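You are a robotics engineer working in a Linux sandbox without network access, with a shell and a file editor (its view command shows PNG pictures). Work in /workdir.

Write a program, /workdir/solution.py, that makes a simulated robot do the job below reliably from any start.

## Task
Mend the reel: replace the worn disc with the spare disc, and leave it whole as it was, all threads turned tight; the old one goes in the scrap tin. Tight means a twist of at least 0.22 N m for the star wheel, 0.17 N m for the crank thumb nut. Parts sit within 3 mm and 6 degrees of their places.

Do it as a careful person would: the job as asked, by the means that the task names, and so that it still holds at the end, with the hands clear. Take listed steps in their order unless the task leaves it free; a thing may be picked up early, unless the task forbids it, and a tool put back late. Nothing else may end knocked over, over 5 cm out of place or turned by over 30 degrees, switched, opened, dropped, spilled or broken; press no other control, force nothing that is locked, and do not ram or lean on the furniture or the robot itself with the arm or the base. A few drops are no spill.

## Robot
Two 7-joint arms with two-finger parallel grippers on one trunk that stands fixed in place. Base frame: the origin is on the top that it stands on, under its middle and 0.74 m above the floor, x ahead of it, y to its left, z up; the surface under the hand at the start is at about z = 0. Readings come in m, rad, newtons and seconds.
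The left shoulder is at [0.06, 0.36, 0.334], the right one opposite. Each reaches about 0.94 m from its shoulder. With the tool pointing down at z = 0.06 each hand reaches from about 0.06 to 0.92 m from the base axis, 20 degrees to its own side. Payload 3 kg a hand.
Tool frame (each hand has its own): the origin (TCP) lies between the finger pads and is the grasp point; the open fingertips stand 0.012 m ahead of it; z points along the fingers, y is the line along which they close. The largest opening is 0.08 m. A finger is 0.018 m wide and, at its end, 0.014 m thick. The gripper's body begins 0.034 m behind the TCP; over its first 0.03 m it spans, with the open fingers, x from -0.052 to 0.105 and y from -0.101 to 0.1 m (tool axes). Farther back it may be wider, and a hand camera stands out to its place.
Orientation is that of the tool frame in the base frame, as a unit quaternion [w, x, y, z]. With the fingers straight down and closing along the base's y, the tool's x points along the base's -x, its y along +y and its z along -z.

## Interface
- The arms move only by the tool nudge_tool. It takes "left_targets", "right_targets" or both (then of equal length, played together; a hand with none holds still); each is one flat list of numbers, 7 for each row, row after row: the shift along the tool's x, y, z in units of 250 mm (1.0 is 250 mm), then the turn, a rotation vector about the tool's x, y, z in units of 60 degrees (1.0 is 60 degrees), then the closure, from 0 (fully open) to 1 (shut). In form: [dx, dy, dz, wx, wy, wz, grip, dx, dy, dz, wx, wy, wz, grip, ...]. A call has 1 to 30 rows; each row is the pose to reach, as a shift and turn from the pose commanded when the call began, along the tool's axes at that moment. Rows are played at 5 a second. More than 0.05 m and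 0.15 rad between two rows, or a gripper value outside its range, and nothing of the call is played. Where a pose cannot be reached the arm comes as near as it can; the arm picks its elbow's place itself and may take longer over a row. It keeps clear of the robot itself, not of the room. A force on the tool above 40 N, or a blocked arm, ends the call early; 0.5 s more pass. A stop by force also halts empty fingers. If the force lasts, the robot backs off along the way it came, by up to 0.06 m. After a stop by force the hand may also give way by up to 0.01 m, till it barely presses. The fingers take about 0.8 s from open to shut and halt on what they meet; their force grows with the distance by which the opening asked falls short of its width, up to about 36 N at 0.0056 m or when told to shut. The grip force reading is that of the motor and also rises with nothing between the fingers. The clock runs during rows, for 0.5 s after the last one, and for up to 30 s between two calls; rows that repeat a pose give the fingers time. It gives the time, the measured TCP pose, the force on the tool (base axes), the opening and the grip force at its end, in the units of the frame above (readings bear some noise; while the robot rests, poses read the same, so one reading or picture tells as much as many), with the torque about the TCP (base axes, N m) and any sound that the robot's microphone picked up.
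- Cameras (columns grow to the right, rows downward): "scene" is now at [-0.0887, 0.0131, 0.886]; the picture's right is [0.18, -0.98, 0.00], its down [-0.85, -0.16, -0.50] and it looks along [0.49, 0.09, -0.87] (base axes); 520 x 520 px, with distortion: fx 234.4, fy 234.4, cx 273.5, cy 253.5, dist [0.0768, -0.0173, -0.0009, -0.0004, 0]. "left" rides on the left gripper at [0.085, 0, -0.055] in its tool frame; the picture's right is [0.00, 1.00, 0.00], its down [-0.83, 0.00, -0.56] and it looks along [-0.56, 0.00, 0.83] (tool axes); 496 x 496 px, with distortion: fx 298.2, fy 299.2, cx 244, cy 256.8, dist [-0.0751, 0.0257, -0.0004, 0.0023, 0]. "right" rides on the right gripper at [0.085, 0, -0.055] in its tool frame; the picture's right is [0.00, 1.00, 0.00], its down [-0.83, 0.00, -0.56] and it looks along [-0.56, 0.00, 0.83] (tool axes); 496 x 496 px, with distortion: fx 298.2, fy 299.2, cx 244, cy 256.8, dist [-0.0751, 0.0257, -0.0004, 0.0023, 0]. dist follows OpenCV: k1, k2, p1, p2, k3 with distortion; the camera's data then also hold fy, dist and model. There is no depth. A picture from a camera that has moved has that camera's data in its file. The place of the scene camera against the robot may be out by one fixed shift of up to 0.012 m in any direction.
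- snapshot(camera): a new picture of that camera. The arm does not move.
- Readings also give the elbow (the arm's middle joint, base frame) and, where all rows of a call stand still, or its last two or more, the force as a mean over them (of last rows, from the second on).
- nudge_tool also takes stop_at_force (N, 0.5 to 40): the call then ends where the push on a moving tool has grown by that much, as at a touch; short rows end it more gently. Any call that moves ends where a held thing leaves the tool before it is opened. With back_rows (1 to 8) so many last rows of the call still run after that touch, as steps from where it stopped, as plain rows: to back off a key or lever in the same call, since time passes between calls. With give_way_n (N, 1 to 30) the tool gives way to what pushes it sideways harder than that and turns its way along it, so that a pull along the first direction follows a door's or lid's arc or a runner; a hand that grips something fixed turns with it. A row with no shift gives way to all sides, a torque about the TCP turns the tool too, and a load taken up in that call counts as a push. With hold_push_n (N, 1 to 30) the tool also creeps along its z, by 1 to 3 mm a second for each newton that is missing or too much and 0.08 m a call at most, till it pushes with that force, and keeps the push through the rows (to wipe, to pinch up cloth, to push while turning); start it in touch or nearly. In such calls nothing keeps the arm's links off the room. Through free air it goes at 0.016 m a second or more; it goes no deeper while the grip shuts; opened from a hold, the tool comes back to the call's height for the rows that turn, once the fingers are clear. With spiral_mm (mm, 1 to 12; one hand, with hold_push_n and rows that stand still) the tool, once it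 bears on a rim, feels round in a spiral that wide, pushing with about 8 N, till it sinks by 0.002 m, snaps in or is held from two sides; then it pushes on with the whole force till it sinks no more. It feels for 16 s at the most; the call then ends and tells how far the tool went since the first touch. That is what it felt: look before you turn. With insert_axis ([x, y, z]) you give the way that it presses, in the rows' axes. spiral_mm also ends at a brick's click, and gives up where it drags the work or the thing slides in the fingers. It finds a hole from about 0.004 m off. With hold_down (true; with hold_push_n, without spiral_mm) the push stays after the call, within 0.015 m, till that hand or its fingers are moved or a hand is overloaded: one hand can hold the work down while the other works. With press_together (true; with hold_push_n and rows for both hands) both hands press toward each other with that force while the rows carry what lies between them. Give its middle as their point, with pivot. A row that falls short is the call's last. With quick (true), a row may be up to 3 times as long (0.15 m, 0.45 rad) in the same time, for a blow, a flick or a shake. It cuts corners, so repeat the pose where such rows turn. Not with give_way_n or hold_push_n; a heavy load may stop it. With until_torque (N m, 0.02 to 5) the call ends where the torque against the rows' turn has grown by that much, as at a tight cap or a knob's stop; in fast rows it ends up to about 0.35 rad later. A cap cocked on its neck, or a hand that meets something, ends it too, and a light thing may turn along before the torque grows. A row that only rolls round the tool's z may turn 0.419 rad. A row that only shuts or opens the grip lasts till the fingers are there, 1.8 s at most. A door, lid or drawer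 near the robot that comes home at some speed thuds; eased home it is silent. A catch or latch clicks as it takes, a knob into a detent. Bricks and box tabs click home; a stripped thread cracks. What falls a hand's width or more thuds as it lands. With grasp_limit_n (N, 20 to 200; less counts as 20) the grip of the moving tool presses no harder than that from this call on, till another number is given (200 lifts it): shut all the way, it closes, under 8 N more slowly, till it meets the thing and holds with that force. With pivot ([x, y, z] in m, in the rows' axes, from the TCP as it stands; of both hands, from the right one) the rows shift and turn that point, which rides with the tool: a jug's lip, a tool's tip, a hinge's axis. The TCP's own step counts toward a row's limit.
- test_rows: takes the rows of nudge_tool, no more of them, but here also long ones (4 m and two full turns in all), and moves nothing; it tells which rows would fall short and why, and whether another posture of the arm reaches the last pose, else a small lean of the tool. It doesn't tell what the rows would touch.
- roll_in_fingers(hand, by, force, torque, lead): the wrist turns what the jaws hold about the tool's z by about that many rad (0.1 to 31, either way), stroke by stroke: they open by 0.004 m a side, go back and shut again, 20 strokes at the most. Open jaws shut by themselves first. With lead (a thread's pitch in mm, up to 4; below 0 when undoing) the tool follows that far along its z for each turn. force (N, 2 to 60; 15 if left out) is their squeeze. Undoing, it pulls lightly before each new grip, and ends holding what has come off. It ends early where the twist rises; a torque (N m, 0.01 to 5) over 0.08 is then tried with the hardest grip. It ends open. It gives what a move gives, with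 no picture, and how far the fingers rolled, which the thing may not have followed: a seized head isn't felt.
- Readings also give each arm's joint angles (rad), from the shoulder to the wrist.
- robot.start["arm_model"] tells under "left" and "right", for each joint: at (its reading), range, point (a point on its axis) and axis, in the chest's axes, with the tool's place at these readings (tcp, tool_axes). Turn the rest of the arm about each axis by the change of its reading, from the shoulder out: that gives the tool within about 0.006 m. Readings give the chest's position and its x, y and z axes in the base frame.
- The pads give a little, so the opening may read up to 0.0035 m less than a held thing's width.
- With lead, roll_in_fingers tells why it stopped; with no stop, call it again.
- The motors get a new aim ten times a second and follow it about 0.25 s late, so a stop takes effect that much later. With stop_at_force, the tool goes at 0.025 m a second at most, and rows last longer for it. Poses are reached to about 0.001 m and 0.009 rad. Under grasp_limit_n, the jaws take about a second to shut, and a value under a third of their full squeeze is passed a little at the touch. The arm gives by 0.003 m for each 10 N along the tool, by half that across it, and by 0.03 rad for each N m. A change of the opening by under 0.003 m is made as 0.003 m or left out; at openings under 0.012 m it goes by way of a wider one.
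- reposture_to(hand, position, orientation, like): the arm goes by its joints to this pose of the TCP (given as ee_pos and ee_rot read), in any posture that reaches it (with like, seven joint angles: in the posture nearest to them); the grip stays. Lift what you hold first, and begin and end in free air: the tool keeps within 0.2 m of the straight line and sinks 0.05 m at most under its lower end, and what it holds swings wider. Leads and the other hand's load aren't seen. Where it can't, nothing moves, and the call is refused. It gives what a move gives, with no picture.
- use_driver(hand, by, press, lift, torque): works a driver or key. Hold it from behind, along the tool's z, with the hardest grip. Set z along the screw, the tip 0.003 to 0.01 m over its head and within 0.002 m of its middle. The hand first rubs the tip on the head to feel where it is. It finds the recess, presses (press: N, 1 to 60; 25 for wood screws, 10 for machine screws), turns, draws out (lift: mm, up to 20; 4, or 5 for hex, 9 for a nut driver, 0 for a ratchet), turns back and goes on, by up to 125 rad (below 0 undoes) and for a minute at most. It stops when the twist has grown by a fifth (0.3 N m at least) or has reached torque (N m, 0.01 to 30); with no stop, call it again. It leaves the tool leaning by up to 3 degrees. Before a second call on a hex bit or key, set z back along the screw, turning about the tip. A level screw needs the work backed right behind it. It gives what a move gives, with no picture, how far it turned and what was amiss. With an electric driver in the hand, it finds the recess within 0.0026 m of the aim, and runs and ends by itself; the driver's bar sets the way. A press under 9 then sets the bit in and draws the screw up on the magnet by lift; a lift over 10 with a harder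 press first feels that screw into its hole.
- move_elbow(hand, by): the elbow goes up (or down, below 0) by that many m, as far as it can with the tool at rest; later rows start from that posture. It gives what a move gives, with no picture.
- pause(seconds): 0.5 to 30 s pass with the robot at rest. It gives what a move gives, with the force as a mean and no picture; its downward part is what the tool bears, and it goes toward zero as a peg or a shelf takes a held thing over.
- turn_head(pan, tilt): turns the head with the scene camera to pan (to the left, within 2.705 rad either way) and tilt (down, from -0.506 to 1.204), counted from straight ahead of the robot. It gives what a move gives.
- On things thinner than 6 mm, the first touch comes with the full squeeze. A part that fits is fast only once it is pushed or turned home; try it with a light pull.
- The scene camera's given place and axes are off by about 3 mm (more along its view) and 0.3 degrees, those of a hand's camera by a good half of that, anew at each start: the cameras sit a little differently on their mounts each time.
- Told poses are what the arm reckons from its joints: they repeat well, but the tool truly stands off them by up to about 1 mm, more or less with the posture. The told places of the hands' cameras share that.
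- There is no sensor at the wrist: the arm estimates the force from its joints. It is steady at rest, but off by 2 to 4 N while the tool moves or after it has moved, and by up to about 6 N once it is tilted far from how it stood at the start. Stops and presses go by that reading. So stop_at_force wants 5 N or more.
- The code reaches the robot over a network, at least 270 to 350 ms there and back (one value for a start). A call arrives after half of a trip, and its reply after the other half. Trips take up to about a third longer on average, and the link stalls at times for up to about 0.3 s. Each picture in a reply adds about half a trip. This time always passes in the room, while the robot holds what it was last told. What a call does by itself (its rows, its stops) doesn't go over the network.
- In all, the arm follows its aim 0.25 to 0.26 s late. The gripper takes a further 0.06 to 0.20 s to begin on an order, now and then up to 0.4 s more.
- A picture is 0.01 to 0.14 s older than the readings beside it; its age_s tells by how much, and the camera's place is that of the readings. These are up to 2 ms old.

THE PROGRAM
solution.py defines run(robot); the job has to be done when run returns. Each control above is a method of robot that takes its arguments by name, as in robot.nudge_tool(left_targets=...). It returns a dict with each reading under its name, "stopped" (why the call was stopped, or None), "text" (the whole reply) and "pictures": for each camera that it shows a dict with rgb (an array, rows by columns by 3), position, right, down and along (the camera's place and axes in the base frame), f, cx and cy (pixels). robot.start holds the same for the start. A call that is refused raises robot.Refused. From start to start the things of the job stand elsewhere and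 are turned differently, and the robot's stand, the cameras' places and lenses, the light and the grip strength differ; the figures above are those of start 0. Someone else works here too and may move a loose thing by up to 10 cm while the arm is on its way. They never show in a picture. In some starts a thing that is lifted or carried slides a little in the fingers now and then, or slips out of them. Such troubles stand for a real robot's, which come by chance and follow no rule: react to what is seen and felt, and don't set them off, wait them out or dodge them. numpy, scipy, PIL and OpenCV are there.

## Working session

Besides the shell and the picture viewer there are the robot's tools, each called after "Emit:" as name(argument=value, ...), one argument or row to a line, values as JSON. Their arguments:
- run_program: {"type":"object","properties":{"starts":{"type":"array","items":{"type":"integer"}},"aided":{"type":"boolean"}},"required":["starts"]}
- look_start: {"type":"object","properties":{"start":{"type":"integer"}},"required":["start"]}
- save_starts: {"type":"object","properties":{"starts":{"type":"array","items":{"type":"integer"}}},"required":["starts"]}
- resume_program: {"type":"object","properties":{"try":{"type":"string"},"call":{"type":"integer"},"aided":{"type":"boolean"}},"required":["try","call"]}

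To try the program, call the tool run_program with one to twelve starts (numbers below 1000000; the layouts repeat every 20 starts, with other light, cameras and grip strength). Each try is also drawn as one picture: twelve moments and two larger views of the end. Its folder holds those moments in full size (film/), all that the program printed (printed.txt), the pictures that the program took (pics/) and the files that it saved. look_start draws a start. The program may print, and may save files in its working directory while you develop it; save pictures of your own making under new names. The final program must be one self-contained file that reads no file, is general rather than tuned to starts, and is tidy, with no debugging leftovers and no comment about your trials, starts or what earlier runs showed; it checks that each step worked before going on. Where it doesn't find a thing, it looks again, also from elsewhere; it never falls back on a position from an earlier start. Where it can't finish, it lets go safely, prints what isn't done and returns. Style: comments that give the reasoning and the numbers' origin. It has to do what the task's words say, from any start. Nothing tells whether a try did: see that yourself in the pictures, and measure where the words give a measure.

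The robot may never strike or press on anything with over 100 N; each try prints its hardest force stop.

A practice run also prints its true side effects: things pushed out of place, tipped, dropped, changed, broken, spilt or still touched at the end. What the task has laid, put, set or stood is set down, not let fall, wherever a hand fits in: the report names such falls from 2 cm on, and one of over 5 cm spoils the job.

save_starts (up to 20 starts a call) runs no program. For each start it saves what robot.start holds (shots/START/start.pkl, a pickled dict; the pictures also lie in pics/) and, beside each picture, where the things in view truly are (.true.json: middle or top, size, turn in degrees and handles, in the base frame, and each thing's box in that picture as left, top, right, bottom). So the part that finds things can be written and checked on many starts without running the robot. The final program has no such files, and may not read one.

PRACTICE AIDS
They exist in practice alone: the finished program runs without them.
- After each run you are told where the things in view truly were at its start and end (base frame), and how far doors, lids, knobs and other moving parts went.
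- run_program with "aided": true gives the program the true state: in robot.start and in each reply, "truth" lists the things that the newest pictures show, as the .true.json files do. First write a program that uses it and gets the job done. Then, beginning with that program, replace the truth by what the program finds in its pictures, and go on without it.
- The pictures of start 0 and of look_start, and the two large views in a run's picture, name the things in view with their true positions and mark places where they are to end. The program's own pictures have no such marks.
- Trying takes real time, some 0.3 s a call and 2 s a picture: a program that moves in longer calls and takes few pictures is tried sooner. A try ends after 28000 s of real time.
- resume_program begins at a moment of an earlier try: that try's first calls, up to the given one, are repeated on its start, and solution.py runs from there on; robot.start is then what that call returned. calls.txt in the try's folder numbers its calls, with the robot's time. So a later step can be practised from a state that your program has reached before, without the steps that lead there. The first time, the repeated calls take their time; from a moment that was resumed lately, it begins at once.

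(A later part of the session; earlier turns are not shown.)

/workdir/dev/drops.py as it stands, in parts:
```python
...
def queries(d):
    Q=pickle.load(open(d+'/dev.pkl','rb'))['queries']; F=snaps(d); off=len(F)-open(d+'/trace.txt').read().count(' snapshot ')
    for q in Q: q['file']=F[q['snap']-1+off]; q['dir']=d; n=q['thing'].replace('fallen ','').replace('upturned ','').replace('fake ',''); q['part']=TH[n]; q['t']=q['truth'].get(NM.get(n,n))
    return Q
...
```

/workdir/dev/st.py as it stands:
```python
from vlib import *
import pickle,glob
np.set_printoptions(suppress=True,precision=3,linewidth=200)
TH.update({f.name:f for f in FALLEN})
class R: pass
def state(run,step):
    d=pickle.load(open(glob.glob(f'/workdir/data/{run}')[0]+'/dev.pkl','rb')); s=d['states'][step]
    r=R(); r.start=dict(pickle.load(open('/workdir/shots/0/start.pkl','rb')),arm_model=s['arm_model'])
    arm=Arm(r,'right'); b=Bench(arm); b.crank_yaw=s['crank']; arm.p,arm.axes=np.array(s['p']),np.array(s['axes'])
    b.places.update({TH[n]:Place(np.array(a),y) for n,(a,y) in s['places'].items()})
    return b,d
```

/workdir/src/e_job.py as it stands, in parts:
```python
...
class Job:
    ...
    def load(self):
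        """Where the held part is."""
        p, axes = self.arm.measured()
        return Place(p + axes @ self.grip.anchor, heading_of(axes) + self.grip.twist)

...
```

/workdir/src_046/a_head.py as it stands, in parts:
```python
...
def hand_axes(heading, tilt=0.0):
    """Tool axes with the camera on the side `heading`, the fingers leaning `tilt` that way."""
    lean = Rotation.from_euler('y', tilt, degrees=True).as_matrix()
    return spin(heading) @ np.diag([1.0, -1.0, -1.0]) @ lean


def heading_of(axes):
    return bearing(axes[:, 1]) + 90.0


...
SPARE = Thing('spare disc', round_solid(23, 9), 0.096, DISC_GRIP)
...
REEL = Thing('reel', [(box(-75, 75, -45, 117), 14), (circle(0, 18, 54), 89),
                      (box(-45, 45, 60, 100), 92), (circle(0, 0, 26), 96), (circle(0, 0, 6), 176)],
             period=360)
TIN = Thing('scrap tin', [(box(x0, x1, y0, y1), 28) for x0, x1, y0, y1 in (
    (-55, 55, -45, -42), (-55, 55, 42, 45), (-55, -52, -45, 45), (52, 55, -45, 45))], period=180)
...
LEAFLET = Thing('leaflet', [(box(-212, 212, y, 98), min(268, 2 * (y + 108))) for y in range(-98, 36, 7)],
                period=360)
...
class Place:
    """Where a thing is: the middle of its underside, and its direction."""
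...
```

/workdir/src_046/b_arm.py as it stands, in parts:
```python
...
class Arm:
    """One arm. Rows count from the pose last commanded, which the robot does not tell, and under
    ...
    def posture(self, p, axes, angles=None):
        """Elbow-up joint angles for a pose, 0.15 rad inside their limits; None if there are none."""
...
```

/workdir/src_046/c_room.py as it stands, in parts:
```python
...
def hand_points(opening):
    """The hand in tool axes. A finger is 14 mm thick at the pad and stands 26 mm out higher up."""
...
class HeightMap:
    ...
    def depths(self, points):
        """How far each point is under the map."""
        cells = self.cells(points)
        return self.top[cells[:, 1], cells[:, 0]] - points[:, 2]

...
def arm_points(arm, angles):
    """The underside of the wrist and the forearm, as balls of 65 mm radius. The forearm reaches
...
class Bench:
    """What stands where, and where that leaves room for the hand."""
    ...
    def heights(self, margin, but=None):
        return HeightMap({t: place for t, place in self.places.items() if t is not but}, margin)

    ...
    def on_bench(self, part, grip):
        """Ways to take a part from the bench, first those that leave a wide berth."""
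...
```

```bash
cd /workdir && awk '$1+0>=160 && $1+0<=200 {p=1} $1+0>205 {p=0} p' data/048_start148/trace.txt | cut -c1-190; echo; awk '$1+0>=160 && $1+0<=200 {p=1} $1+0>200 {p=0} p' data/048_start152/trace.txt | grep -v "find\|test_rows\|snapshot" | cut -c1-190
```

```text
160 t329 go_over/swing/rise/move p 394.7 -46.6 340.3 h 90.0 F 2.0 -1.7 -0.2 Tz -0.05 w 33.0 ff 0.0 q 0.60 -0.41 0.04 2.59 0.76 0.73 1.70  
161 t334 way_up/look_from/go_over/swing/swing p 394.0 4.0 339.9 h -60.0 F -0.2 0.8 1.8 Tz -0.1 w 33.0 ff 0.0 q 0.86 -0.17 -0.03 2.24 -0.01 1.07 -1.26  
162 way_up/look_from/go_over/swing/can_follow test_rows every row is in reach
163 t337 way_up/way_up/look_from/move p 394.4 3.5 102.9 h -60.0 F 0.8 1.3 1.4 Tz -0.04 w 33.0 ff 0.0  
164 search/way_up/way_up/look_from/look snapshot 14
165 t340 go_over/swing/rise/move p 394.4 3.5 340.1 h -60.0 F 1.4 -1.3 0.1 Tz -0.1 w 33.0 ff 0.1 q 0.79 -0.17 0.03 2.24 0.01 1.07 -1.27  
166 t341 pick_up/draw_out/go_over/swing/swing p 383.4 22.1 339.8 h -39.7 F 0.4 0.8 0.1 Tz -0.14 w 33.0 ff 0.0 q 0.83 -0.14 0.04 2.22 0.01 1.07 -1.58  
167 pick_up/draw_out/go_over/swing/can_follow test_rows every row is in reach
168 t343 get/pick_up/draw_out/jaws p 383.5 22.0 339.7 h -39.9 F 0.4 0.8 0.1 Tz -0.14 w 0.0 ff 30.4  
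169 t345 get/pick_up/draw_out/move p 383.1 22.4 81.1 h -39.9 F 0.2 0.1 0.7 Tz -0.18 w 0.0 ff 31.1  
170 t349 get/pick_up/draw_out/feel p 383.6 22.5 28.0 h -39.9 F -0.3 0.9 -1.4 Tz -0.14 w 0.0 ff 30.9 l changed by as much as was asked; the commanded pose now lies on the row's line, as far a
171 t351 trial/get/pick_up/draw_out/push p 399.7 21.2 27.9 h -39.8 F -2.8 1.2 6.5 Tz 0.0 w 0.0 ff 30.7  
172 t354 get/pick_up/draw_out/feel p 400.4 20.3 75.0 h -39.9 F 0.3 0.2 0.3 Tz -0.12 w 0.0 ff 31.0  
173 t356 get/pick_up/draw_out/jaws p 400.4 20.3 74.6 h -39.9 F 0.2 0.1 0.3 Tz -0.12 w 79.7 ff 0.0  
TROUBLE the thumb nut had to be drawn into the open
174 t360 trial/recover/get_clear/feel p 399.8 20.3 134.9 h -39.9 F 0.4 0.3 1.3 Tz -0.24 w 79.7 ff 0.1  
175 t362 go_over/swing/rise/move p 399.7 20.4 337.0 h -39.9 F -1.3 0.7 1.0 Tz -0.07 w 79.7 ff 0.0 q 0.76 -0.12 0.08 2.19 0.01 1.07 -1.61  
176 t366 look_down/look_from/go_over/swing/swing p 327.2 8.5 347.1 h 240.0 F 1.3 0.2 0.4 Tz -0.33 w 79.7 ff 0.0 q 0.80 0.09 0.18 1.88 -0.06 1.76 -0.06  
177 look_down/look_from/go_over/swing/can_follow test_rows every row is in reach
178 recover/take_stock/look_down/look_from/look snapshot 15
    find scrap tin snap 15 score 0.47 moved [-0.4 -0.2] 0.5 err [-2.8 -0.1  0. ] 0.6 tilt None
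    find spare disc snap 15 score 0.64 moved [-0.5 -0.5] 0.0 err [-1.2 -1.   0. ] 0.0 tilt 0
179 t369 look_down/look_from/go_over/swing/swing p 417.5 42.3 339.7 h 209.9 F 1.4 0.7 -0.3 Tz -0.23 w 79.7 ff 0.1 q 0.76 0.35 0.03 1.55 0.14 1.82 0.26  
180 look_down/look_from/go_over/swing/can_follow test_rows every row is in reach
181 t371 search/look_down/look_from/move p 418.2 42.1 206.3 h 210.2 F 0.9 0.8 1.3 Tz -0.11 w 79.7 ff 0.1  
182 take_stock/search/look_down/look_from/look snapshot 16
    likeliest thumb nut snap 16 z 0.30 [[0.6, 0.22], [0.38, 0.36], [0.59, 0.23]] [-0.62 -0.34] err [-1.1  0.5  0. ] 0.0 tilt 0
183 t376 go_over/swing/rise/move p 417.7 42.0 340.4 h 210.2 F 3.1 1.4 1.8 Tz -0.23 w 79.7 ff 0.1 q 0.74 0.35 0.06 1.55 0.13 1.82 0.26  
184 t379 look_down/look_from/go_over/swing/swing p 416.3 3.4 340.6 h -89.9 F 0.8 -0.9 1.4 Tz -0.22 w 79.7 ff 0.0 q 0.86 0.17 0.08 1.81 -0.35 1.65 -0.57  
185 look_down/look_from/go_over/swing/can_follow test_rows every row is in reach
186 t381 search/look_down/look_from/move p 415.5 3.4 206.5 h 269.9 F 1.9 1.1 1.6 Tz -0.19 w 79.7 ff 0.1  
187 take_stock/search/look_down/look_from/look snapshot 17
    likeliest thumb nut snap 17 z 0.30 [[0.7], [0.49], [0.5]] [-0.64 -0.33] err [-0.4  0.1  0. ] 0.0 tilt 0
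188 t384 go_over/swing/rise/move p 416.0 3.1 340.5 h 269.9 F 0.6 0.4 2.2 Tz -0.26 w 79.7 ff 0.3 q 0.89 0.17 0.04 1.82 -0.35 1.65 -0.57  
189 t387 way_up/look_from/go_over/swing/swing p 378.1 20.6 340.5 h 179.8 F -0.1 -0.7 -1.2 Tz -0.17 w 79.7 ff 0.0 q 0.83 -0.16 0.04 2.23 0.01 1.07 0.87  
190 way_up/look_from/go_over/swing/can_follow test_rows every row is in reach
191 t389 way_up/way_up/look_from/move p 378.1 19.6 102.8 h 179.9 F 2.6 -2.0 0.9 Tz -0.03 w 79.7 ff 0.1  
192 search/way_up/way_up/look_from/look snapshot 18
193 t392 go_over/swing/rise/move p 377.7 19.9 340.4 h 179.9 F 0.0 1.8 0.9 Tz -0.09 w 79.7 ff 0.1 q 0.84 -0.16 0.03 2.23 0.01 1.07 0.87  
194 t394 pick_up/draw_out/go_over/swing/swing p 400.2 20.3 340.2 h 159.8 F 0.3 -0.2 0.8 Tz -0.29 w 79.7 ff 0.0 q 0.79 -0.05 -0.03 2.09 0.25 1.23 1.01  
195 pick_up/draw_out/go_over/swing/can_follow test_rows every row is in reach
196 t396 get/pick_up/draw_out/jaws p 400.2 20.3 340.0 h 160.0 F 0.3 -0.2 0.8 Tz -0.29 w 0.0 ff 30.7  
197 t398 get/pick_up/draw_out/move p 400.7 20.1 80.6 h 159.9 F 0.9 1.0 -0.5 Tz -0.1 w 0.0 ff 31.2  
198 t402 get/pick_up/draw_out/feel p 400.4 20.1 30.0 h 159.9 F 1.7 0.6 0.7 Tz -0.04 w 0.0 ff 31.4 l changed by as much as was asked; the commanded pose now lies on the row's line, as far alo
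199 t403 trial/get/pick_up/draw_out/push p 401.1 19.7 30.2 h 160.0 F 0.3 0.2 11.0 Tz -0.04 w 0.0 ff 30.9  
200 t407 get/pick_up/draw_out/feel p 400.7 19.7 78.3 h 159.9 F 0.7 0.3 -0.9 Tz -0.08 w 0.0 ff 31.1  
201 t408 get/pick_up/draw_out/jaws p 400.8 19.7 78.0 h 159.9 F 0.7 0.3 -0.8 Tz -0.09 w 80.0 ff 0.1  
TROUBLE the thumb nut had to be drawn into the open
202 t412 trial/recover/get_clear/feel p 400.3 19.8 137.7 h 159.9 F -1.5 -0.9 -0.9 Tz -0.21 w 80.0 ff 0.0  
203 t414 go_over/swing/rise/move p 400.9 20.1 338.2 h 159.9 F -0.2 0.4 -2.5 Tz -0.07 w 80.0 ff 0.2 q 0.73 -0.05 0.03 2.10 0.25 1.22 1.01  
204 t417 look_down/look_from/go_over/swing/swing p 326.8 7.8 347.2 h 240.2 F -0.5 1.3 -0.3 Tz -0.16 w 80.0 ff 0.0 q 0.81 0.09 0.16 1.88 -0.06 1.77 -0.07  
205 look_down/look_from/go_over/swing/can_follow test_rows every row is in reach

160 t326 search/look_down/look_from/move p 284.5 106.1 207.2 h 240.0 F 0.2 -3.1 -1.4 Tz 0.03 w 32.9 ff 0.1  
    likeliest thumb nut snap 13 z 0.30 [[0.78], [0.52], [0.69]] [-0.65 -0.37] err [0.  0.6 0. ] -0.0 tilt 180
162 t328 go_over/swing/rise/move p 284.3 106.3 340.0 h 240.1 F -0.6 -4.4 -1.0 Tz -0.16 w 32.9 ff 0.1 q 1.05 0.30 0.06 1.62 0.02 1.82 0.07  
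163 t329 way_up/look_from/go_over/swing/swing p 284.3 106.3 339.5 h 240.0 F -0.6 -4.5 -1.0 Tz -0.16 w 32.9 ff 0.1 q 1.05 0.30 0.06 1.62 0.02 1.82 0.07  
165 t332 way_up/way_up/look_from/move p 284.3 106.5 206.8 h 240.0 F -0.1 -0.8 -0.4 Tz -0.1 w 32.9 ff 0.1  
167 t334 go_over/swing/rise/move p 284.7 106.6 340.7 h 240.0 F 0.2 -2.0 -1.5 Tz -0.24 w 32.9 ff 0.0 q 1.06 0.30 0.05 1.61 0.02 1.82 0.07  
168 t337 pick_up/draw_out/go_over/swing/swing p 173.2 183.4 340.6 h 170.1 F -2.0 -2.8 -2.0 Tz -0.07 w 32.9 ff 0.1 q 1.13 0.07 0.08 1.99 0.54 1.24 1.16  
170 t338 get/pick_up/draw_out/jaws p 173.3 183.2 339.9 h 170.0 F -2.0 -2.0 -1.6 Tz -0.13 w 0.0 ff 29.6  
171 t341 get/pick_up/draw_out/move p 173.3 183.4 80.3 h 170.0 F -0.5 -2.9 -1.4 Tz -0.02 w 0.0 ff 29.3  
172 t345 get/pick_up/draw_out/feel p 173.8 184.2 30.7 h 170.0 F 0.3 -1.7 0.9 Tz -0.21 w 0.0 ff 29.7 l changed by as much as was asked; the commanded pose now lies on the row's line, as far a
173 t346 trial/get/pick_up/draw_out/push p 182.6 180.8 31.2 h 169.8 F -0.3 -0.1 2.6 Tz -0.18 w 0.0 ff 29.3  
174 t349 get/pick_up/draw_out/feel p 181.1 180.0 79.2 h 170.0 F -0.9 -0.2 -1.4 Tz -0.1 w 0.0 ff 29.5  
175 t351 get/pick_up/draw_out/jaws p 181.1 180.0 78.9 h 170.0 F -0.9 -0.1 -1.4 Tz -0.09 w 80.0 ff 0.0  
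TROUBLE the thumb nut had to be drawn into the open
176 t355 trial/recover/get_clear/feel p 181.8 180.0 138.5 h 170.0 F -2.1 -3.3 -1.4 Tz -0.34 w 80.0 ff 0.0  
177 t357 go_over/swing/rise/move p 181.1 180.5 338.2 h 170.0 F -1.4 0.7 -2.0 Tz -0.05 w 80.0 ff 0.1 q 1.14 0.07 0.05 1.99 0.54 1.25 1.15  
178 t360 look_down/look_from/go_over/swing/swing p 266.2 -102.1 346.8 h 240.1 F -0.1 -0.5 0.3 Tz -0.11 w 80.0 ff 0.0 q 0.93 -0.28 0.01 2.31 -0.06 1.71 -0.10  
181 t364 look_down/look_from/go_over/swing/swing p 206.7 163.5 339.9 h 150.2 F -0.6 -0.3 -1.8 Tz -0.03 w 80.0 ff 0.0 q 1.03 -0.03 0.10 2.14 0.68 1.09 1.31  
183 t366 search/look_down/look_from/move p 206.3 163.7 206.4 h 150.2 F -2.0 -1.9 -0.8 Tz -0.26 w 80.0 ff 0.1  
    likeliest thumb nut snap 16 z 0.30 [[0.74, 0.22], [0.31, 0.3], [0.53, 0.17]] [-0.39 -0.42] err [ 0.3 -0.3  0. ] -0.0 tilt 180
185 t371 go_over/swing/rise/move p 206.4 163.3 340.0 h 150.3 F -2.3 -4.1 -2.4 Tz -0.59 w 80.0 ff 0.1 q 1.08 -0.03 0.05 2.15 0.68 1.09 1.31  
186 t374 look_down/look_from/go_over/swing/swing p 283.6 105.5 340.3 h 240.0 F 0.8 -2.1 -1.3 Tz -0.38 w 80.0 ff 0.1 q 1.07 0.29 0.04 1.63 0.02 1.81 0.07  
188 t376 search/look_down/look_from/move p 282.9 105.1 206.6 h 239.9 F -0.2 -1.8 -1.8 Tz -0.28 w 80.0 ff 0.1  
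    likeliest thumb nut snap 17 z 0.30 [[0.79], [0.55], [0.65]] [-0.65 -0.4 ] err [ 0.6 -0.   0. ] -0.0 tilt 180
190 t379 go_over/swing/rise/move p 283.3 105.3 339.7 h 240.0 F -0.3 -2.5 -2.4 Tz -0.14 w 80.0 ff 0.0 q 1.04 0.29 0.08 1.63 0.02 1.82 0.07  
191 t380 way_up/look_from/go_over/swing/swing p 283.3 105.3 339.7 h 240.0 F -0.3 -2.5 -2.4 Tz -0.14 w 80.0 ff 0.0 q 1.04 0.29 0.08 1.62 0.02 1.82 0.07  
193 t382 way_up/way_up/look_from/move p 283.3 105.2 206.2 h 240.0 F 1.0 -2.7 1.1 Tz -0.02 w 80.0 ff 0.1  
195 t385 go_over/swing/rise/move p 283.3 105.5 340.2 h 240.0 F -0.2 -1.5 -1.9 Tz -0.23 w 80.0 ff 0.1 q 1.06 0.29 0.06 1.62 0.02 1.82 0.07  
196 t389 pick_up/draw_out/go_over/swing/swing p 171.6 181.3 339.6 h -20.0 F -1.1 -1.4 -0.2 Tz -0.23 w 80.0 ff 0.1 q 1.04 0.01 0.21 2.07 0.49 1.10 -1.78  
198 t391 get/pick_up/draw_out/jaws p 171.7 181.3 339.5 h -20.1 F -1.2 -1.4 -0.3 Tz -0.23 w 0.0 ff 26.2  
199 t393 get/pick_up/draw_out/move p 171.7 181.5 80.3 h -19.9 F -2.0 0.6 -0.7 Tz -0.11 w 0.0 ff 26.9  
200 t397 get/pick_up/draw_out/feel p 171.8 181.9 30.7 h -19.9 F -1.7 -3.1 1.9 Tz -0.14 w 0.0 ff 26.7 l changed by as much as was asked; the commanded pose now lies on the row's line, as far 
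```

```bash
cd /workdir/dev && cat > d65.py <<'E'
from drops import *
def bench_at(run,snap,extra=True):
    b,d=state(run,0) if 0 in pickle.load(open(f'/workdir/data/{run}/dev.pkl','rb'))['states'] else (None,None)
    if b is None:
        r=R(); r.start=pickle.load(open('/workdir/shots/0/start.pkl','rb')); b=Bench(Arm(r,'right'))
    q=[q for q in queries('/workdir/data/'+run) if q['snap']==snap][-1]
    b.places.clear(); b.places.update({TH[n]:Place(*p) for n,p in q['places'].items()}); b.crank_yaw=b.places[REEL].yaw
    if extra: b.places[TH[q['thing']]]=Place(*(q['found'] or q['guess']))
    return b,q
if __name__=='__main__':
  for run,snap in (('048_start148',14),('048_start152',14),('048_start150',14),('048_start140',14)):
    b,q=bench_at(run,snap); part=q['part']; print(run,b.places[part],{t.name:p.at for t,p in b.places.items() if t in (TIN,SPARE,LEAFLET,REEL)})
    print([(round(heading_of(w.axes)),round(w.ease,2)) for w in b.on_bench(part,part.grip)])
    hm=b.heights(0.005,but=part)
    for h in range(0,360,30):
        axes=hand_axes(h); p=b.places[part].at-axes@part.grip.anchor; pts=p+hand_points(part.grip.opening)@axes.T; d=hm.depths(pts); a=b.arm.posture(p,axes)
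        print(h,round(d.max(),3),pts[d.argmax()],a is not None and round(hm.depths(arm_points(b.arm,a)).max(),3))
E
python d65.py
```

```text
048_start148 Place(at=array([0.383, 0.022, 0.   ]), yaw=np.float64(0.0)) {'leaflet': array([0.556, 0.063, 0.   ]), 'reel': array([0.301, 0.15 , 0.   ]), 'scrap tin': array([ 0.308, -0.026,  0.   ]), 'spare disc': array([ 0.303, -0.16 ,  0.   ])}
[]
0 0.045 [0.362 0.124 0.049] -0.05
30 0.152 [0.314 0.1   0.049] -0.05
60 0.152 [0.301 0.084 0.049] -0.05
90 0.03 [0.359 0.106 0.064] -0.05
120 0.137 [0.316 0.092 0.064] -0.05
150 0.137 [0.301 0.087 0.064] -0.05
180 0.045 [0.404 0.105 0.049] -0.05
210 0.152 [0.314 0.1   0.049] -0.05
240 0.152 [0.314 0.086 0.049] -0.05
270 0.03 [0.485 0.043 0.049] -0.05
300 0.03 [0.482 0.055 0.049] -0.05
330 0.045 [0.407 0.104 0.049] -0.05
048_start152 Place(at=array([0.172, 0.184, 0.   ]), yaw=np.float64(0.0)) {'leaflet': array([0.621, 0.325, 0.   ]), 'reel': array([0.352, 0.2  , 0.   ]), 'scrap tin': array([ 0.246, -0.136,  0.   ]), 'spare disc': array([ 0.415, -0.002,  0.   ])}
[]
0 0.403 [0.151 0.286 0.049] 0.704
30 0.403 [0.103 0.261 0.049] 0.704
60 0.403 [0.077 0.224 0.049] 0.704
90 0.388 [0.148 0.258 0.064] 0.669
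120 0.388 [0.114 0.236 0.064] -0.054
150 0.388 [0.061 0.22  0.064] 0.725
180 0.403 [0.151 0.256 0.049] 0.704
210 0.403 [0.154 0.257 0.049] 0.704
240 0.403 [0.128 0.233 0.049] 0.704
270 -0.007 [0.155 0.193 0.003] 0.704
300 -0.007 [0.153 0.184 0.003] 0.704
330 -0.007 [0.156 0.174 0.003] 0.704
048_start150 Place(at=array([0.294, 0.075, 0.   ]), yaw=np.float64(0.0)) {'leaflet': array([0.618, 0.171, 0.   ]), 'reel': array([0.352, 0.1  , 0.   ]), 'scrap tin': array([ 0.388, -0.054,  0.   ]), 'spare disc': array([ 0.259, -0.078,  0.   ])}
[]
0 0.122 [0.368 0.099 0.064] 0.121
30 0.152 [0.339 0.039 0.049] 0.121
60 0.152 [0.338 0.044 0.049] 0.121
90 0.159 [0.325 0.084 0.003] 0.121
120 0.159 [0.325 0.082 0.003] 0.121
150 0.139 [0.337 0.044 0.062] 0.121
180 0.139 [0.347 0.04  0.062] 0.121
210 0.152 [0.339 0.039 0.049] 0.121
240 0.152 [0.363 0.049 0.049] 0.121
270 0.159 [0.325 0.084 0.003] 0.121
300 0.159 [0.322 0.087 0.003] 0.121
330 0.137 [0.365 0.05  0.064] 0.121
048_start140 Place(at=array([0.285, 0.175, 0.   ]), yaw=np.float64(0.0)) {'leaflet': array([0.574, 0.191, 0.   ]), 'reel': array([0.352, 0.1  , 0.   ]), 'scrap tin': array([ 0.415, -0.179,  0.   ]), 'spare disc': array([ 0.291, -0.068,  0.   ])}
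[]
0 0.083 [0.318 0.1   0.079] 0.071
30 0.137 [0.339 0.122 0.049] 0.071
60 0.137 [0.337 0.14  0.049] 0.071
90 0.107 [0.346 0.142 0.079] 0.071
120 0.124 [0.341 0.146 0.062] 0.071
150 0.029 [0.313 0.118 0.062] 0.071
180 0.124 [0.338 0.14  0.062] 0.071
210 0.137 [0.354 0.097 0.049] 0.071
240 0.137 [0.367 0.113 0.049] 0.071
270 0.107 [0.359 0.142 0.079] 0.071
300 0.122 [0.342 0.123 0.064] 0.071
330 0.122 [0.365 0.145 0.064] 0.071
```

```bash
cd /workdir && tr() { awk -v a=$2 -v b=$3 '$1+0>=a && $1+0<=b {p=1} $1+0>b {p=0} p' data/048_start$1/trace.txt | grep -v "test_rows every\|snapshot\|rise/move\|look_from\|find s[cp]" | cut -c1-150; echo; }; tr 150 165 235; tr 152 690 760 | grep -v "find"; tr 143 165 291
```

```text
166 t339 pick_up/draw_out/go_over/swing/swing p 292.6 74.3 340.0 h 200.0 F 0.9 -0.5 -0.9 Tz -0.04 w 33.0 ff 0.0 q 1.15 -0.30 -0.00 2.47 -0.48 0.71 1.1
168 t340 get/pick_up/draw_out/jaws p 292.6 74.3 339.9 h 200.0 F 1.0 -0.6 -0.9 Tz -0.03 w 0.0 ff 31.1  
169 t343 get/pick_up/draw_out/move p 292.3 74.1 80.2 h 200.0 F 0.4 -0.3 -0.1 Tz 0.09 w 0.0 ff 30.6  
170 t347 get/pick_up/draw_out/feel p 291.9 73.7 30.8 h 200.0 F 0.1 -0.1 0.2 Tz 0.03 w 0.0 ff 30.7 l changed by as much as was asked; the commanded pos
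171 t350 trial/get/pick_up/draw_out/push p 238.8 79.2 15.0 h 200.0 F 0.7 -0.3 -0.5 Tz 0.12 w 0.0 ff 30.6  
172 t353 get/pick_up/draw_out/feel p 238.8 79.1 64.5 h 200.0 F 0.0 0.1 -1.3 Tz -0.02 w 0.0 ff 30.9  
173 t355 get/pick_up/draw_out/jaws p 238.8 79.3 64.4 h 200.0 F 0.0 0.1 -1.2 Tz -0.03 w 79.8 ff 0.1  
TROUBLE the thumb nut had to be drawn into the open
174 t359 trial/recover/get_clear/feel p 238.6 79.3 124.7 h 200.2 F 0.5 -0.6 -1.9 Tz 0.03 w 79.8 ff 0.1  
    likeliest thumb nut snap 16 z 0.30 [[0.55, 0.31], [0.34, 0.34], [0.51, 0.19]] [-0.3  -0.43] err [-0.7  0.7  0. ] 0.0 tilt 180
    likeliest thumb nut snap 17 z 0.25 [[0.54], [0.33], [0.4]] [-0.25 -0.42] err [-1.2  1.   0. ] 0.0 tilt 180
194 t391 pick_up/draw_out/go_over/swing/swing p 290.7 75.5 340.1 h 199.8 F 0.5 -0.7 -0.7 Tz -0.02 w 79.8 ff 0.1 q 1.17 -0.30 -0.02 2.47 -0.49 0.72 1.1
196 t394 get/pick_up/draw_out/jaws p 290.7 75.5 339.8 h 199.8 F 0.5 -0.6 -0.7 Tz -0.03 w 0.0 ff 30.8  
197 t396 get/pick_up/draw_out/move p 290.5 74.9 80.3 h 199.8 F 1.3 -0.6 0.3 Tz 0.02 w 0.0 ff 31.0  
198 t400 get/pick_up/draw_out/feel p 290.6 75.4 30.9 h 199.9 F -0.1 0.4 0.8 Tz -0.01 w 0.0 ff 31.5 l changed by as much as was asked; the commanded po
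199 t403 trial/get/pick_up/draw_out/push p 238.6 79.2 14.9 h 199.9 F 1.2 1.3 -0.3 Tz -0.12 w 0.0 ff 31.0  
200 t406 get/pick_up/draw_out/feel p 238.5 79.2 65.0 h 199.9 F 0.7 -0.4 -0.5 Tz -0.18 w 0.0 ff 31.2  
201 t408 get/pick_up/draw_out/jaws p 238.5 79.4 64.8 h 199.9 F 0.8 -0.4 -0.5 Tz -0.17 w 80.1 ff 0.0  
TROUBLE the thumb nut had to be drawn into the open
202 t412 trial/recover/get_clear/feel p 238.3 78.8 125.3 h 199.9 F 1.1 0.5 -1.2 Tz -0.07 w 80.1 ff 0.1  
    likeliest thumb nut snap 20 z 0.30 [[0.54, 0.3], [0.39, 0.33], [0.5, 0.18]] [-0.3  -0.43] err [-1.   1.2  0. ] 0.0 tilt 180
    likeliest thumb nut snap 21 z 0.25 [[0.52], [0.3], [0.38]] [-0.25 -0.42] err [-0.7  1.8  0. ] 0.0 tilt 180
222 t444 pick_up/draw_out/go_over/swing/swing p 292.7 76.9 340.1 h 199.9 F 0.0 -0.4 -1.1 Tz -0.16 w 80.1 ff 0.0 q 1.14 -0.29 0.01 2.46 -0.48 0.72 1.13
224 t447 get/pick_up/draw_out/jaws p 293.1 77.0 340.0 h 200.0 F 0.3 -0.4 -0.9 Tz -0.06 w 0.0 ff 31.2  
225 t449 get/pick_up/draw_out/move p 293.4 77.0 80.6 h 199.9 F 1.0 0.4 -0.7 Tz 0.01 w 0.0 ff 30.4  
226 t453 get/pick_up/draw_out/feel p 292.9 77.6 31.0 h 199.9 F -0.4 0.0 -0.5 Tz -0.08 w 0.0 ff 30.8 l changed by as much as was asked; the commanded p
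227 t455 trial/get/pick_up/draw_out/push p 282.3 76.7 29.9 h 200.0 F -0.9 0.6 -1.1 Tz -0.24 w 0.0 ff 31.3 l changed by as much as was asked; the comma
228 t458 get/pick_up/draw_out/feel p 282.0 76.5 79.9 h 200.0 F 0.2 0.0 -2.2 Tz 0.01 w 0.0 ff 30.9  
229 t460 get/pick_up/draw_out/jaws p 282.1 76.4 79.6 h 200.0 F 0.2 -0.1 -2.2 Tz 0.02 w 80.1 ff 0.1  
TROUBLE the thumb nut had to be drawn into the open
230 t464 trial/recover/get_clear/feel p 282.3 77.0 139.8 h 200.0 F 0.3 0.6 -1.9 Tz -0.09 w 80.1 ff 0.1  

    likeliest fallen sleeve snap 106 z 0.25 [[0.25], [0.47]] [-0.34  0.41] err [0.  0.5 3. ] -89.8 tilt 90
693 t1535 pick_up/draw_out/go_over/swing/swing p 434.9 108.9 280.1 h 79.8 F -3.0 1.8 -0.7 Tz -0.2 w 31.3 ff 0.1 q -0.56 0.53 1.43 2.27 -0.58 0.40 -3.3
695 t1537 get/pick_up/draw_out/jaws p 434.8 108.9 280.1 h 79.9 F -2.2 1.2 -2.3 Tz -0.04 w 0.0 ff 28.0  
696 t1539 get/pick_up/draw_out/move p 434.4 109.1 80.8 h 80.0 F -2.3 0.5 2.8 Tz -0.07 w 0.0 ff 28.4  
697 t1543 get/pick_up/draw_out/feel p 434.8 109.6 31.4 h 79.9 F -2.0 -0.7 0.9 Tz -0.07 w 0.0 ff 28.9 l changed by as much as was asked; the commanded 
698 t1547 stand_up/get/pick_up/draw_out/push p 473.4 65.4 15.0 h 80.2 F -3.5 -1.1 1.6 Tz -0.14 w 0.0 ff 27.8 l changed by as much as was asked; the co
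699 t1550 get/pick_up/draw_out/feel p 473.4 65.8 65.3 h 80.2 F -1.8 -1.0 0.4 Tz -0.19 w 0.0 ff 28.0  
700 t1552 get/pick_up/draw_out/jaws p 473.4 65.8 64.9 h 80.2 F -2.0 -1.2 0.6 Tz -0.22 w 79.4 ff 0.1  
TROUBLE the fallen sleeve had to be drawn into the open
701 t1556 trial/recover/get_clear/feel p 473.3 65.2 125.2 h 80.2 F -1.3 0.8 0.2 Tz -0.28 w 79.4 ff 0.0  
    likeliest fallen sleeve snap 109 z 0.30 [[0.25, 0.06], [0.47, 0.05]] [-0.31  0.38] err [ 0. -0.  3.] 88.6 tilt 90
    likeliest fallen sleeve snap 110 z 0.20 [[0.26], [0.5]] [-0.38  0.45] err [-0.5 -0.2  3. ] 89.7 tilt 90
719 t1590 pick_up/draw_out/go_over/swing/swing p 444.1 102.6 340.3 h 260.1 F -0.4 -1.8 0.5 Tz -0.07 w 79.4 ff 0.0 q 0.70 0.07 0.16 2.01 0.12 0.89 -0.6
721 t1592 get/pick_up/draw_out/jaws p 444.2 102.5 340.1 h 260.1 F -1.0 -0.4 -0.5 Tz -0.06 w 0.0 ff 26.4  
722 t1594 get/pick_up/draw_out/move p 444.0 102.0 80.6 h 260.1 F -1.0 1.6 -1.9 Tz 0.2 w 0.0 ff 26.0  
723 t1598 get/pick_up/draw_out/feel p 445.0 102.4 30.2 h 260.1 F -1.4 -1.4 2.5 Tz -0.03 w 0.0 ff 26.0 l changed by as much as was asked; the commanded
724 t1601 stand_up/get/pick_up/draw_out/push p 459.5 59.7 23.3 h 260.1 F 0.7 -0.6 2.2 Tz 0.03 w 0.0 ff 25.9  
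725 t1604 get/pick_up/draw_out/feel p 459.3 59.6 74.0 h 260.1 F -0.6 -0.4 0.1 Tz -0.22 w 0.0 ff 25.9  
726 t1606 get/pick_up/draw_out/jaws p 459.3 59.6 73.7 h 260.1 F -0.6 -0.4 0.1 Tz -0.22 w 80.0 ff 0.2  
TROUBLE the fallen sleeve had to be drawn into the open
727 t1610 trial/recover/get_clear/feel p 459.9 59.3 133.9 h 260.1 F -2.1 0.9 -1.1 Tz -0.26 w 80.0 ff 0.1  
    likeliest fallen sleeve snap 113 z 0.30 [[0.23, 0.11], [0.46, 0.08]] [-0.32  0.37] err [1.  0.8 3. ] -89.3 tilt 90
    likeliest fallen sleeve snap 114 z 0.20 [[0.22], [0.48]] [-0.39  0.44] err [0.1 0.3 3. ] -90.0 tilt 90
745 t1638 pick_up/draw_out/go_over/swing/swing p 450.0 86.6 340.6 h -29.8 F -0.6 0.3 -0.4 Tz -0.14 w 80.0 ff 0.1 q 0.82 0.13 0.03 1.88 -0.00 1.13 -1.7
747 t1640 get/pick_up/draw_out/jaws p 450.1 86.7 340.3 h -29.8 F -0.8 0.5 -0.5 Tz -0.14 w 0.0 ff 29.2  
748 t1643 get/pick_up/draw_out/move p 450.4 85.9 81.3 h -29.8 F 0.8 -1.2 1.1 Tz -0.05 w 0.0 ff 29.3  
749 t1646 get/pick_up/draw_out/feel p 450.3 86.2 28.8 h -29.8 F -2.1 -2.5 0.9 Tz -0.05 w 0.0 ff 29.7 l changed by as much as was asked; the commanded 
750 t1648 stand_up/get/pick_up/draw_out/push p 460.8 61.3 28.8 h -29.8 F -1.7 1.7 5.7 Tz -0.11 w 0.0 ff 30.2  
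751 t1652 get/pick_up/draw_out/feel p 459.8 60.2 76.0 h -29.8 F -1.5 -0.3 0.7 Tz -0.02 w 0.0 ff 30.0  
752 t1654 get/pick_up/draw_out/jaws p 459.8 60.2 75.8 h -29.8 F -1.5 -0.4 0.8 Tz -0.01 w 79.7 ff 0.1  
TROUBLE the fallen sleeve had to be drawn into the open
753 t1658 trial/recover/get_clear/feel p 460.4 60.1 136.3 h -29.8 F -0.8 -0.5 -2.0 Tz -0.26 w 79.7 ff 0.0  

166 t329 get/pick_up/go_over/swing/swing p 157.1 12.4 279.8 h 10.2 F 1.4 0.4 0.2 Tz -0.07 w 33.1 ff 0.1 q 1.16 -0.28 0.00 2.51 0.38 1.20 -2.35  
168 t331 stand_up/get/pick_up/jaws p 157.3 12.4 279.8 h 10.0 F 1.3 0.5 0.3 Tz -0.06 w 38.9 ff 0.1  
169 t333 stand_up/get/pick_up/move p 157.3 12.7 65.3 h 10.0 F 0.4 -0.4 -1.0 Tz -0.17 w 38.9 ff 0.1  
    find upturned thumb nut snap 15 score 0.61 moved [-0.2 -1.4] 0.0 err [-0.2 -1.   0. ] 0.0 tilt 180
171 t335 stand_up/get/pick_up/steer p 156.9 10.9 50.4 h 10.0 F 2.5 -2.1 -0.5 Tz -0.19 w 38.9 ff 0.1  
172 t337 stand_up/get/pick_up/feel p 157.3 11.4 16.1 h 10.0 F 1.3 0.0 -0.5 Tz 0.03 w 38.9 ff 0.1  
    find upturned thumb nut snap 16 score 0.44 moved [2.2 0.8] 0.0 err [ 2.  -0.2  0. ] 0.0 tilt 180
174 t340 get/pick_up/close_on/jaws p 157.2 11.2 15.8 h 10.0 F 1.3 0.0 -0.5 Tz 0.04 w 23.8 ff 36.2  
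    find upturned thumb nut snap 17 score 0.41 moved [ 3.1 -0.2] 0.0 err [ 3.1 -0.3  0. ] -0.0 tilt 180
176 t341 stand_up/get/pick_up/move p 157.2 11.1 56.0 h 9.9 F -0.4 0.1 -1.1 Tz 0.06 w 23.8 ff 35.4  
178 t352 trial/stand_up/go_over/swing/swing p 500.5 -262.5 339.5 h 100.2 F 0.9 -0.3 -1.1 Tz 0.08 w 23.8 ff 36.0 q -0.04 -0.19 -0.03 2.34 0.79 1.32 0.9
180 t355 trial/stand_up/move p 500.4 -262.3 66.8 h 99.9 F 0.0 0.0 1.7 Tz -0.06 w 23.8 ff 36.3  
181 t358 trial/stand_up/feel p 499.9 -262.1 16.6 h 100.0 F -1.8 0.6 5.0 Tz -0.12 w 23.8 ff 36.1  
182 t360 trial/stand_up/let_go/jaws p 499.8 -262.3 16.5 h 99.9 F -0.3 0.6 0.3 Tz -0.14 w 38.5 ff 0.0  
183 t364 trial/stand_up/feel p 500.0 -262.0 64.6 h 99.9 F 0.5 0.5 -0.2 Tz -0.09 w 38.5 ff 0.0  
    likeliest fallen thumb nut snap 19 z 0.30 [[0.49, 0.48], [0.69, 0.69], [0.45, 0.45]] [-0.85 -0.26] err [ 0.7 -2.2  5. ] 92.0 tilt 84
    likeliest fallen thumb nut snap 20 z 0.20 [[0.44], [0.65], [0.34]] [-0.79 -0.34] err [ 0.7 -1.8  5. ] 91.7 tilt 84
198 t387 get/pick_up/go_over/swing/swing p 500.7 -266.2 339.8 h 101.7 F 0.5 0.7 0.0 Tz -0.11 w 38.5 ff 0.0 q -0.02 -0.18 -0.06 2.32 0.76 1.34 0.98  
200 t388 stand_up/get/pick_up/jaws p 500.6 -266.7 339.9 h 101.7 F 0.5 0.7 0.1 Tz -0.11 w 38.5 ff 0.0  
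201 t391 stand_up/get/pick_up/move p 500.5 -267.0 65.9 h 101.7 F 1.0 0.5 -1.0 Tz 0.12 w 38.5 ff 0.0  
    find fallen thumb nut snap 21 score 0.61 moved [ 0.  -0.4] 0.0 err [ 0.7 -2.2  5. ] 91.7 tilt 84
203 t393 stand_up/get/pick_up/steer p 500.0 -266.9 50.9 h 101.7 F 0.5 0.1 0.0 Tz -0.02 w 38.5 ff 0.0  
204 t395 stand_up/get/pick_up/feel p 500.1 -267.4 15.9 h 101.7 F -0.1 -1.0 -0.4 Tz 0.0 w 38.5 ff 0.1  
    find fallen thumb nut snap 22 score 0.53 moved [ 0.1 -0.1] 1.5 err [ 0.9 -2.3  5. ] 93.2 tilt 84
206 t397 get/pick_up/close_on/jaws p 499.9 -267.3 15.7 h 101.7 F -0.1 -1.1 -0.5 Tz -0.06 w 23.8 ff 36.0  
    find fallen thumb nut snap 23 score 0.53 moved [ 0.2 -0.1] -0.6 err [ 0.7 -2.3  5. ] 91.1 tilt 84
208 t399 stand_up/get/pick_up/move p 499.8 -267.8 55.9 h 101.7 F 1.1 1.0 -0.8 Tz 0.04 w 23.8 ff 35.8  
210 t407 stand_up/go_over/glide/glide p 500.0 -261.2 60.0 h 260.1 F 0.2 -0.1 -1.2 Tz -0.01 w 23.8 ff 35.9  
211 t408 stand_up/go_over/glide/glide/swing p 500.0 -261.3 59.9 h 260.0 F 0.2 -0.2 -1.1 Tz 0.0 w 23.8 ff 36.5 q -0.88 0.55 0.91 2.61 0.07 0.12 -1.52  
212 t410 trial/stand_up/move p 499.7 -261.0 65.8 h 260.0 F -0.6 0.7 -1.7 Tz -0.14 w 23.8 ff 35.9  
213 t413 trial/stand_up/feel p 499.9 -261.2 15.5 h 260.0 F 0.4 0.1 -0.7 Tz 0.03 w 23.8 ff 36.0 l changed by as much as was asked; the commanded pose n
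214 t415 trial/stand_up/let_go/jaws p 499.8 -261.2 15.4 h 260.0 F 0.4 0.0 -0.9 Tz 0.03 w 40.0 ff 0.1  
215 t418 trial/stand_up/feel p 499.6 -261.3 65.5 h 260.0 F -0.3 -0.2 -2.1 Tz -0.18 w 40.0 ff 0.0  
    likeliest thumb nut snap 25 z 0.30 [[0.76, 0.76], [0.41, 0.41], [0.62, 0.62]] [-0.55 -0.42] err [ 0.7 -1.   0. ] 0.0 tilt 180
    likeliest thumb nut snap 26 z 0.20 [[0.76], [0.26], [0.42]] [-0.44 -0.43] err [ 0.7 -0.3  0. ] 0.0 tilt 180
236 t459 get/pick_up/go_over/swing/swing p 499.6 -268.3 340.0 h -79.9 F 1.1 0.0 0.3 Tz 0.02 w 40.0 ff 0.0 q 0.07 -0.27 -0.02 2.36 0.47 1.15 -1.91  
238 t460 stand_up/get/pick_up/jaws p 499.5 -268.3 339.9 h -80.0 F 1.2 0.0 0.3 Tz 0.02 w 40.0 ff 0.2  
239 t463 stand_up/get/pick_up/move p 500.0 -268.6 65.6 h -80.0 F 0.0 0.8 -2.2 Tz -0.07 w 40.0 ff 0.1  
    find upturned thumb nut snap 28 score 0.57 moved [-0.7  0.7] 0.0 err [0.  0.4 0. ] 0.0 tilt 180
241 t465 stand_up/get/pick_up/steer p 499.2 -268.1 51.2 h -80.0 F 0.5 0.5 -0.2 Tz 0.06 w 40.0 ff 0.1  
242 t467 stand_up/get/pick_up/feel p 499.1 -267.4 15.9 h -80.0 F -0.7 0.2 -1.0 Tz -0.06 w 40.0 ff 0.0  
    find upturned thumb nut snap 29 score 0.42 moved [ 0.4 -1.8] 0.0 err [ 0.4 -1.4  0. ] 0.0 tilt 180
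244 t469 get/pick_up/close_on/jaws p 499.2 -267.5 16.0 h -80.0 F -0.7 0.2 -0.8 Tz -0.05 w 24.1 ff 35.7  
    find upturned thumb nut snap 30 score 0.41 moved [ 0.9 -5. ] 0.0 err [ 0.9 -4.3  0. ] -0.0 tilt 180
246 t471 stand_up/get/pick_up/move p 499.3 -268.2 55.7 h -80.0 F -0.7 -0.7 -2.0 Tz -0.14 w 24.1 ff 35.8  
248 t479 stand_up/go_over/glide/glide p 237.9 118.8 60.6 h 40.1 F -1.0 0.8 -0.6 Tz 0.0 w 24.1 ff 36.5  
249 t480 stand_up/go_over/glide/glide p 238.2 119.0 60.3 h 40.1 F -1.2 0.8 -0.9 Tz -0.02 w 24.1 ff 36.6  
250 t482 stand_up/go_over/glide/glide/swing p 238.2 119.0 60.3 h 40.1 F -1.2 0.8 -0.9 Tz -0.01 w 24.1 ff 35.8 q 0.60 0.49 0.62 2.41 -2.25 0.70 -0.62  
251 t483 trial/stand_up/move p 238.0 118.7 67.3 h 40.1 F -0.1 1.2 -2.4 Tz -0.13 w 24.1 ff 35.4  
252 t486 trial/stand_up/feel p 238.2 118.1 17.0 h 40.1 F -1.1 -1.7 -0.7 Tz -0.04 w 24.1 ff 35.7 l changed by as much as was asked; the commanded pose 
253 t488 trial/stand_up/let_go/jaws p 238.3 118.1 17.0 h 40.1 F -1.0 -1.6 -0.7 Tz -0.05 w 39.2 ff 0.0  
254 t492 trial/stand_up/feel p 238.1 118.7 67.3 h 40.2 F 0.1 0.6 -0.9 Tz -0.17 w 39.2 ff 0.1  
    likeliest fallen thumb nut snap 32 z 0.30 [[0.4, 0.18], [0.63, 0.27], [0.4, 0.15]] [-0.73 -0.24] err [ 0.  -0.8  5. ] -94.0 tilt 87
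    likeliest fallen thumb nut snap 33 z 0.25 [[0.35], [0.61], [0.32]] [-0.75 -0.23] err [-1.  -1.7  5. ] -88.6 tilt 87
269 t518 get/pick_up/go_over/swing/swing p 242.3 111.9 160.3 h 47.4 F -2.1 -0.2 -1.1 Tz -0.09 w 39.2 ff 0.0 q 1.11 0.11 0.06 2.53 -0.37 0.27 -2.45  
271 t520 stand_up/get/pick_up/jaws p 242.3 111.8 160.3 h 47.4 F -2.1 -0.2 -1.1 Tz -0.09 w 39.2 ff 0.1  
272 t522 stand_up/get/pick_up/move p 242.5 111.6 66.3 h 47.3 F -1.3 1.2 -1.5 Tz -0.1 w 39.2 ff 0.1  
    find fallen thumb nut snap 34 score 0.70 moved [0.5 0.8] -2.8 err [-0.5 -0.9  5. ] -91.4 tilt 87
274 t523 stand_up/get/pick_up/steer p 243.3 112.4 51.2 h 44.6 F 0.5 1.1 -0.1 Tz -0.16 w 39.2 ff 0.1  
275 t526 stand_up/get/pick_up/feel p 242.6 112.7 16.9 h 44.6 F -0.8 1.0 -3.3 Tz -0.13 w 39.2 ff 0.0  
    find fallen thumb nut snap 35 score 0.61 moved [-0.4  0.1] -3.3 err [-0.9 -0.8  5. ] -94.7 tilt 87
277 t528 get/pick_up/close_on/jaws p 242.7 112.5 16.7 h 44.6 F -0.6 1.1 -3.3 Tz -0.13 w 23.8 ff 35.8  
    find fallen thumb nut snap 36 score 0.67 moved [ 0.1 -0.4] -2.1 err [-0.6 -1.3  5. ] -93.5 tilt 87
279 t530 stand_up/get/pick_up/move p 242.7 112.7 56.9 h 44.6 F 0.0 -0.1 -0.6 Tz -0.2 w 23.8 ff 36.3  
TROUBLE there is no room for the fallen thumb nut
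281 t551 trial/recover/get_clear/feel p 242.8 112.4 160.0 h 44.6 F 0.6 -0.3 0.8 Tz -0.17 w 23.8 ff 35.3  
282 t582 give_up/get_clear/feel p 242.8 112.4 159.9 h 44.6 F 0.6 -0.4 1.0 Tz -0.16 w 23.8 ff 35.7  
283 t592 give_up/set_down/go_over/swing/swing p 313.8 199.9 406.9 h 150.0 F 0.9 -0.4 -1.7 Tz -0.07 w 23.8 ff 36.5 q 1.00 0.18 -0.03 1.71 0.61 1.35 1.3
284 t597 give_up/set_down/go_over/swing/swing p 278.9 220.1 220.3 h 0.0 F -3.1 -0.5 0.1 Tz -0.01 w 23.8 ff 35.7 q 1.21 0.31 0.06 1.98 -0.38 0.80 -1.63
286 t600 give_up/set_down/move p 279.6 219.9 61.3 h 0.0 F -1.3 1.7 -1.2 Tz -0.2 w 23.8 ff 36.1  
287 t604 give_up/set_down/lower/touch_down p 279.6 220.0 16.6 h 0.0 F -0.7 0.8 -1.6 Tz -0.13 w 23.8 ff 36.3 l changed by as much as was asked; the com
288 t605 give_up/set_down/let_go/jaws p 279.6 220.0 16.5 h 0.0 F -0.4 1.0 -1.9 Tz -0.13 w 40.0 ff 0.1  
289 t606 give_up/set_down/move p 279.0 220.0 66.6 h 0.0 F -0.9 -0.7 0.3 Tz -0.05 w 40.0 ff 0.0  
    find fallen thumb nut snap 37 score 0.72 moved [ 0.  -0.2] 1.4 err [-0.7 -0.2  5. ] -90.6 tilt 87
```

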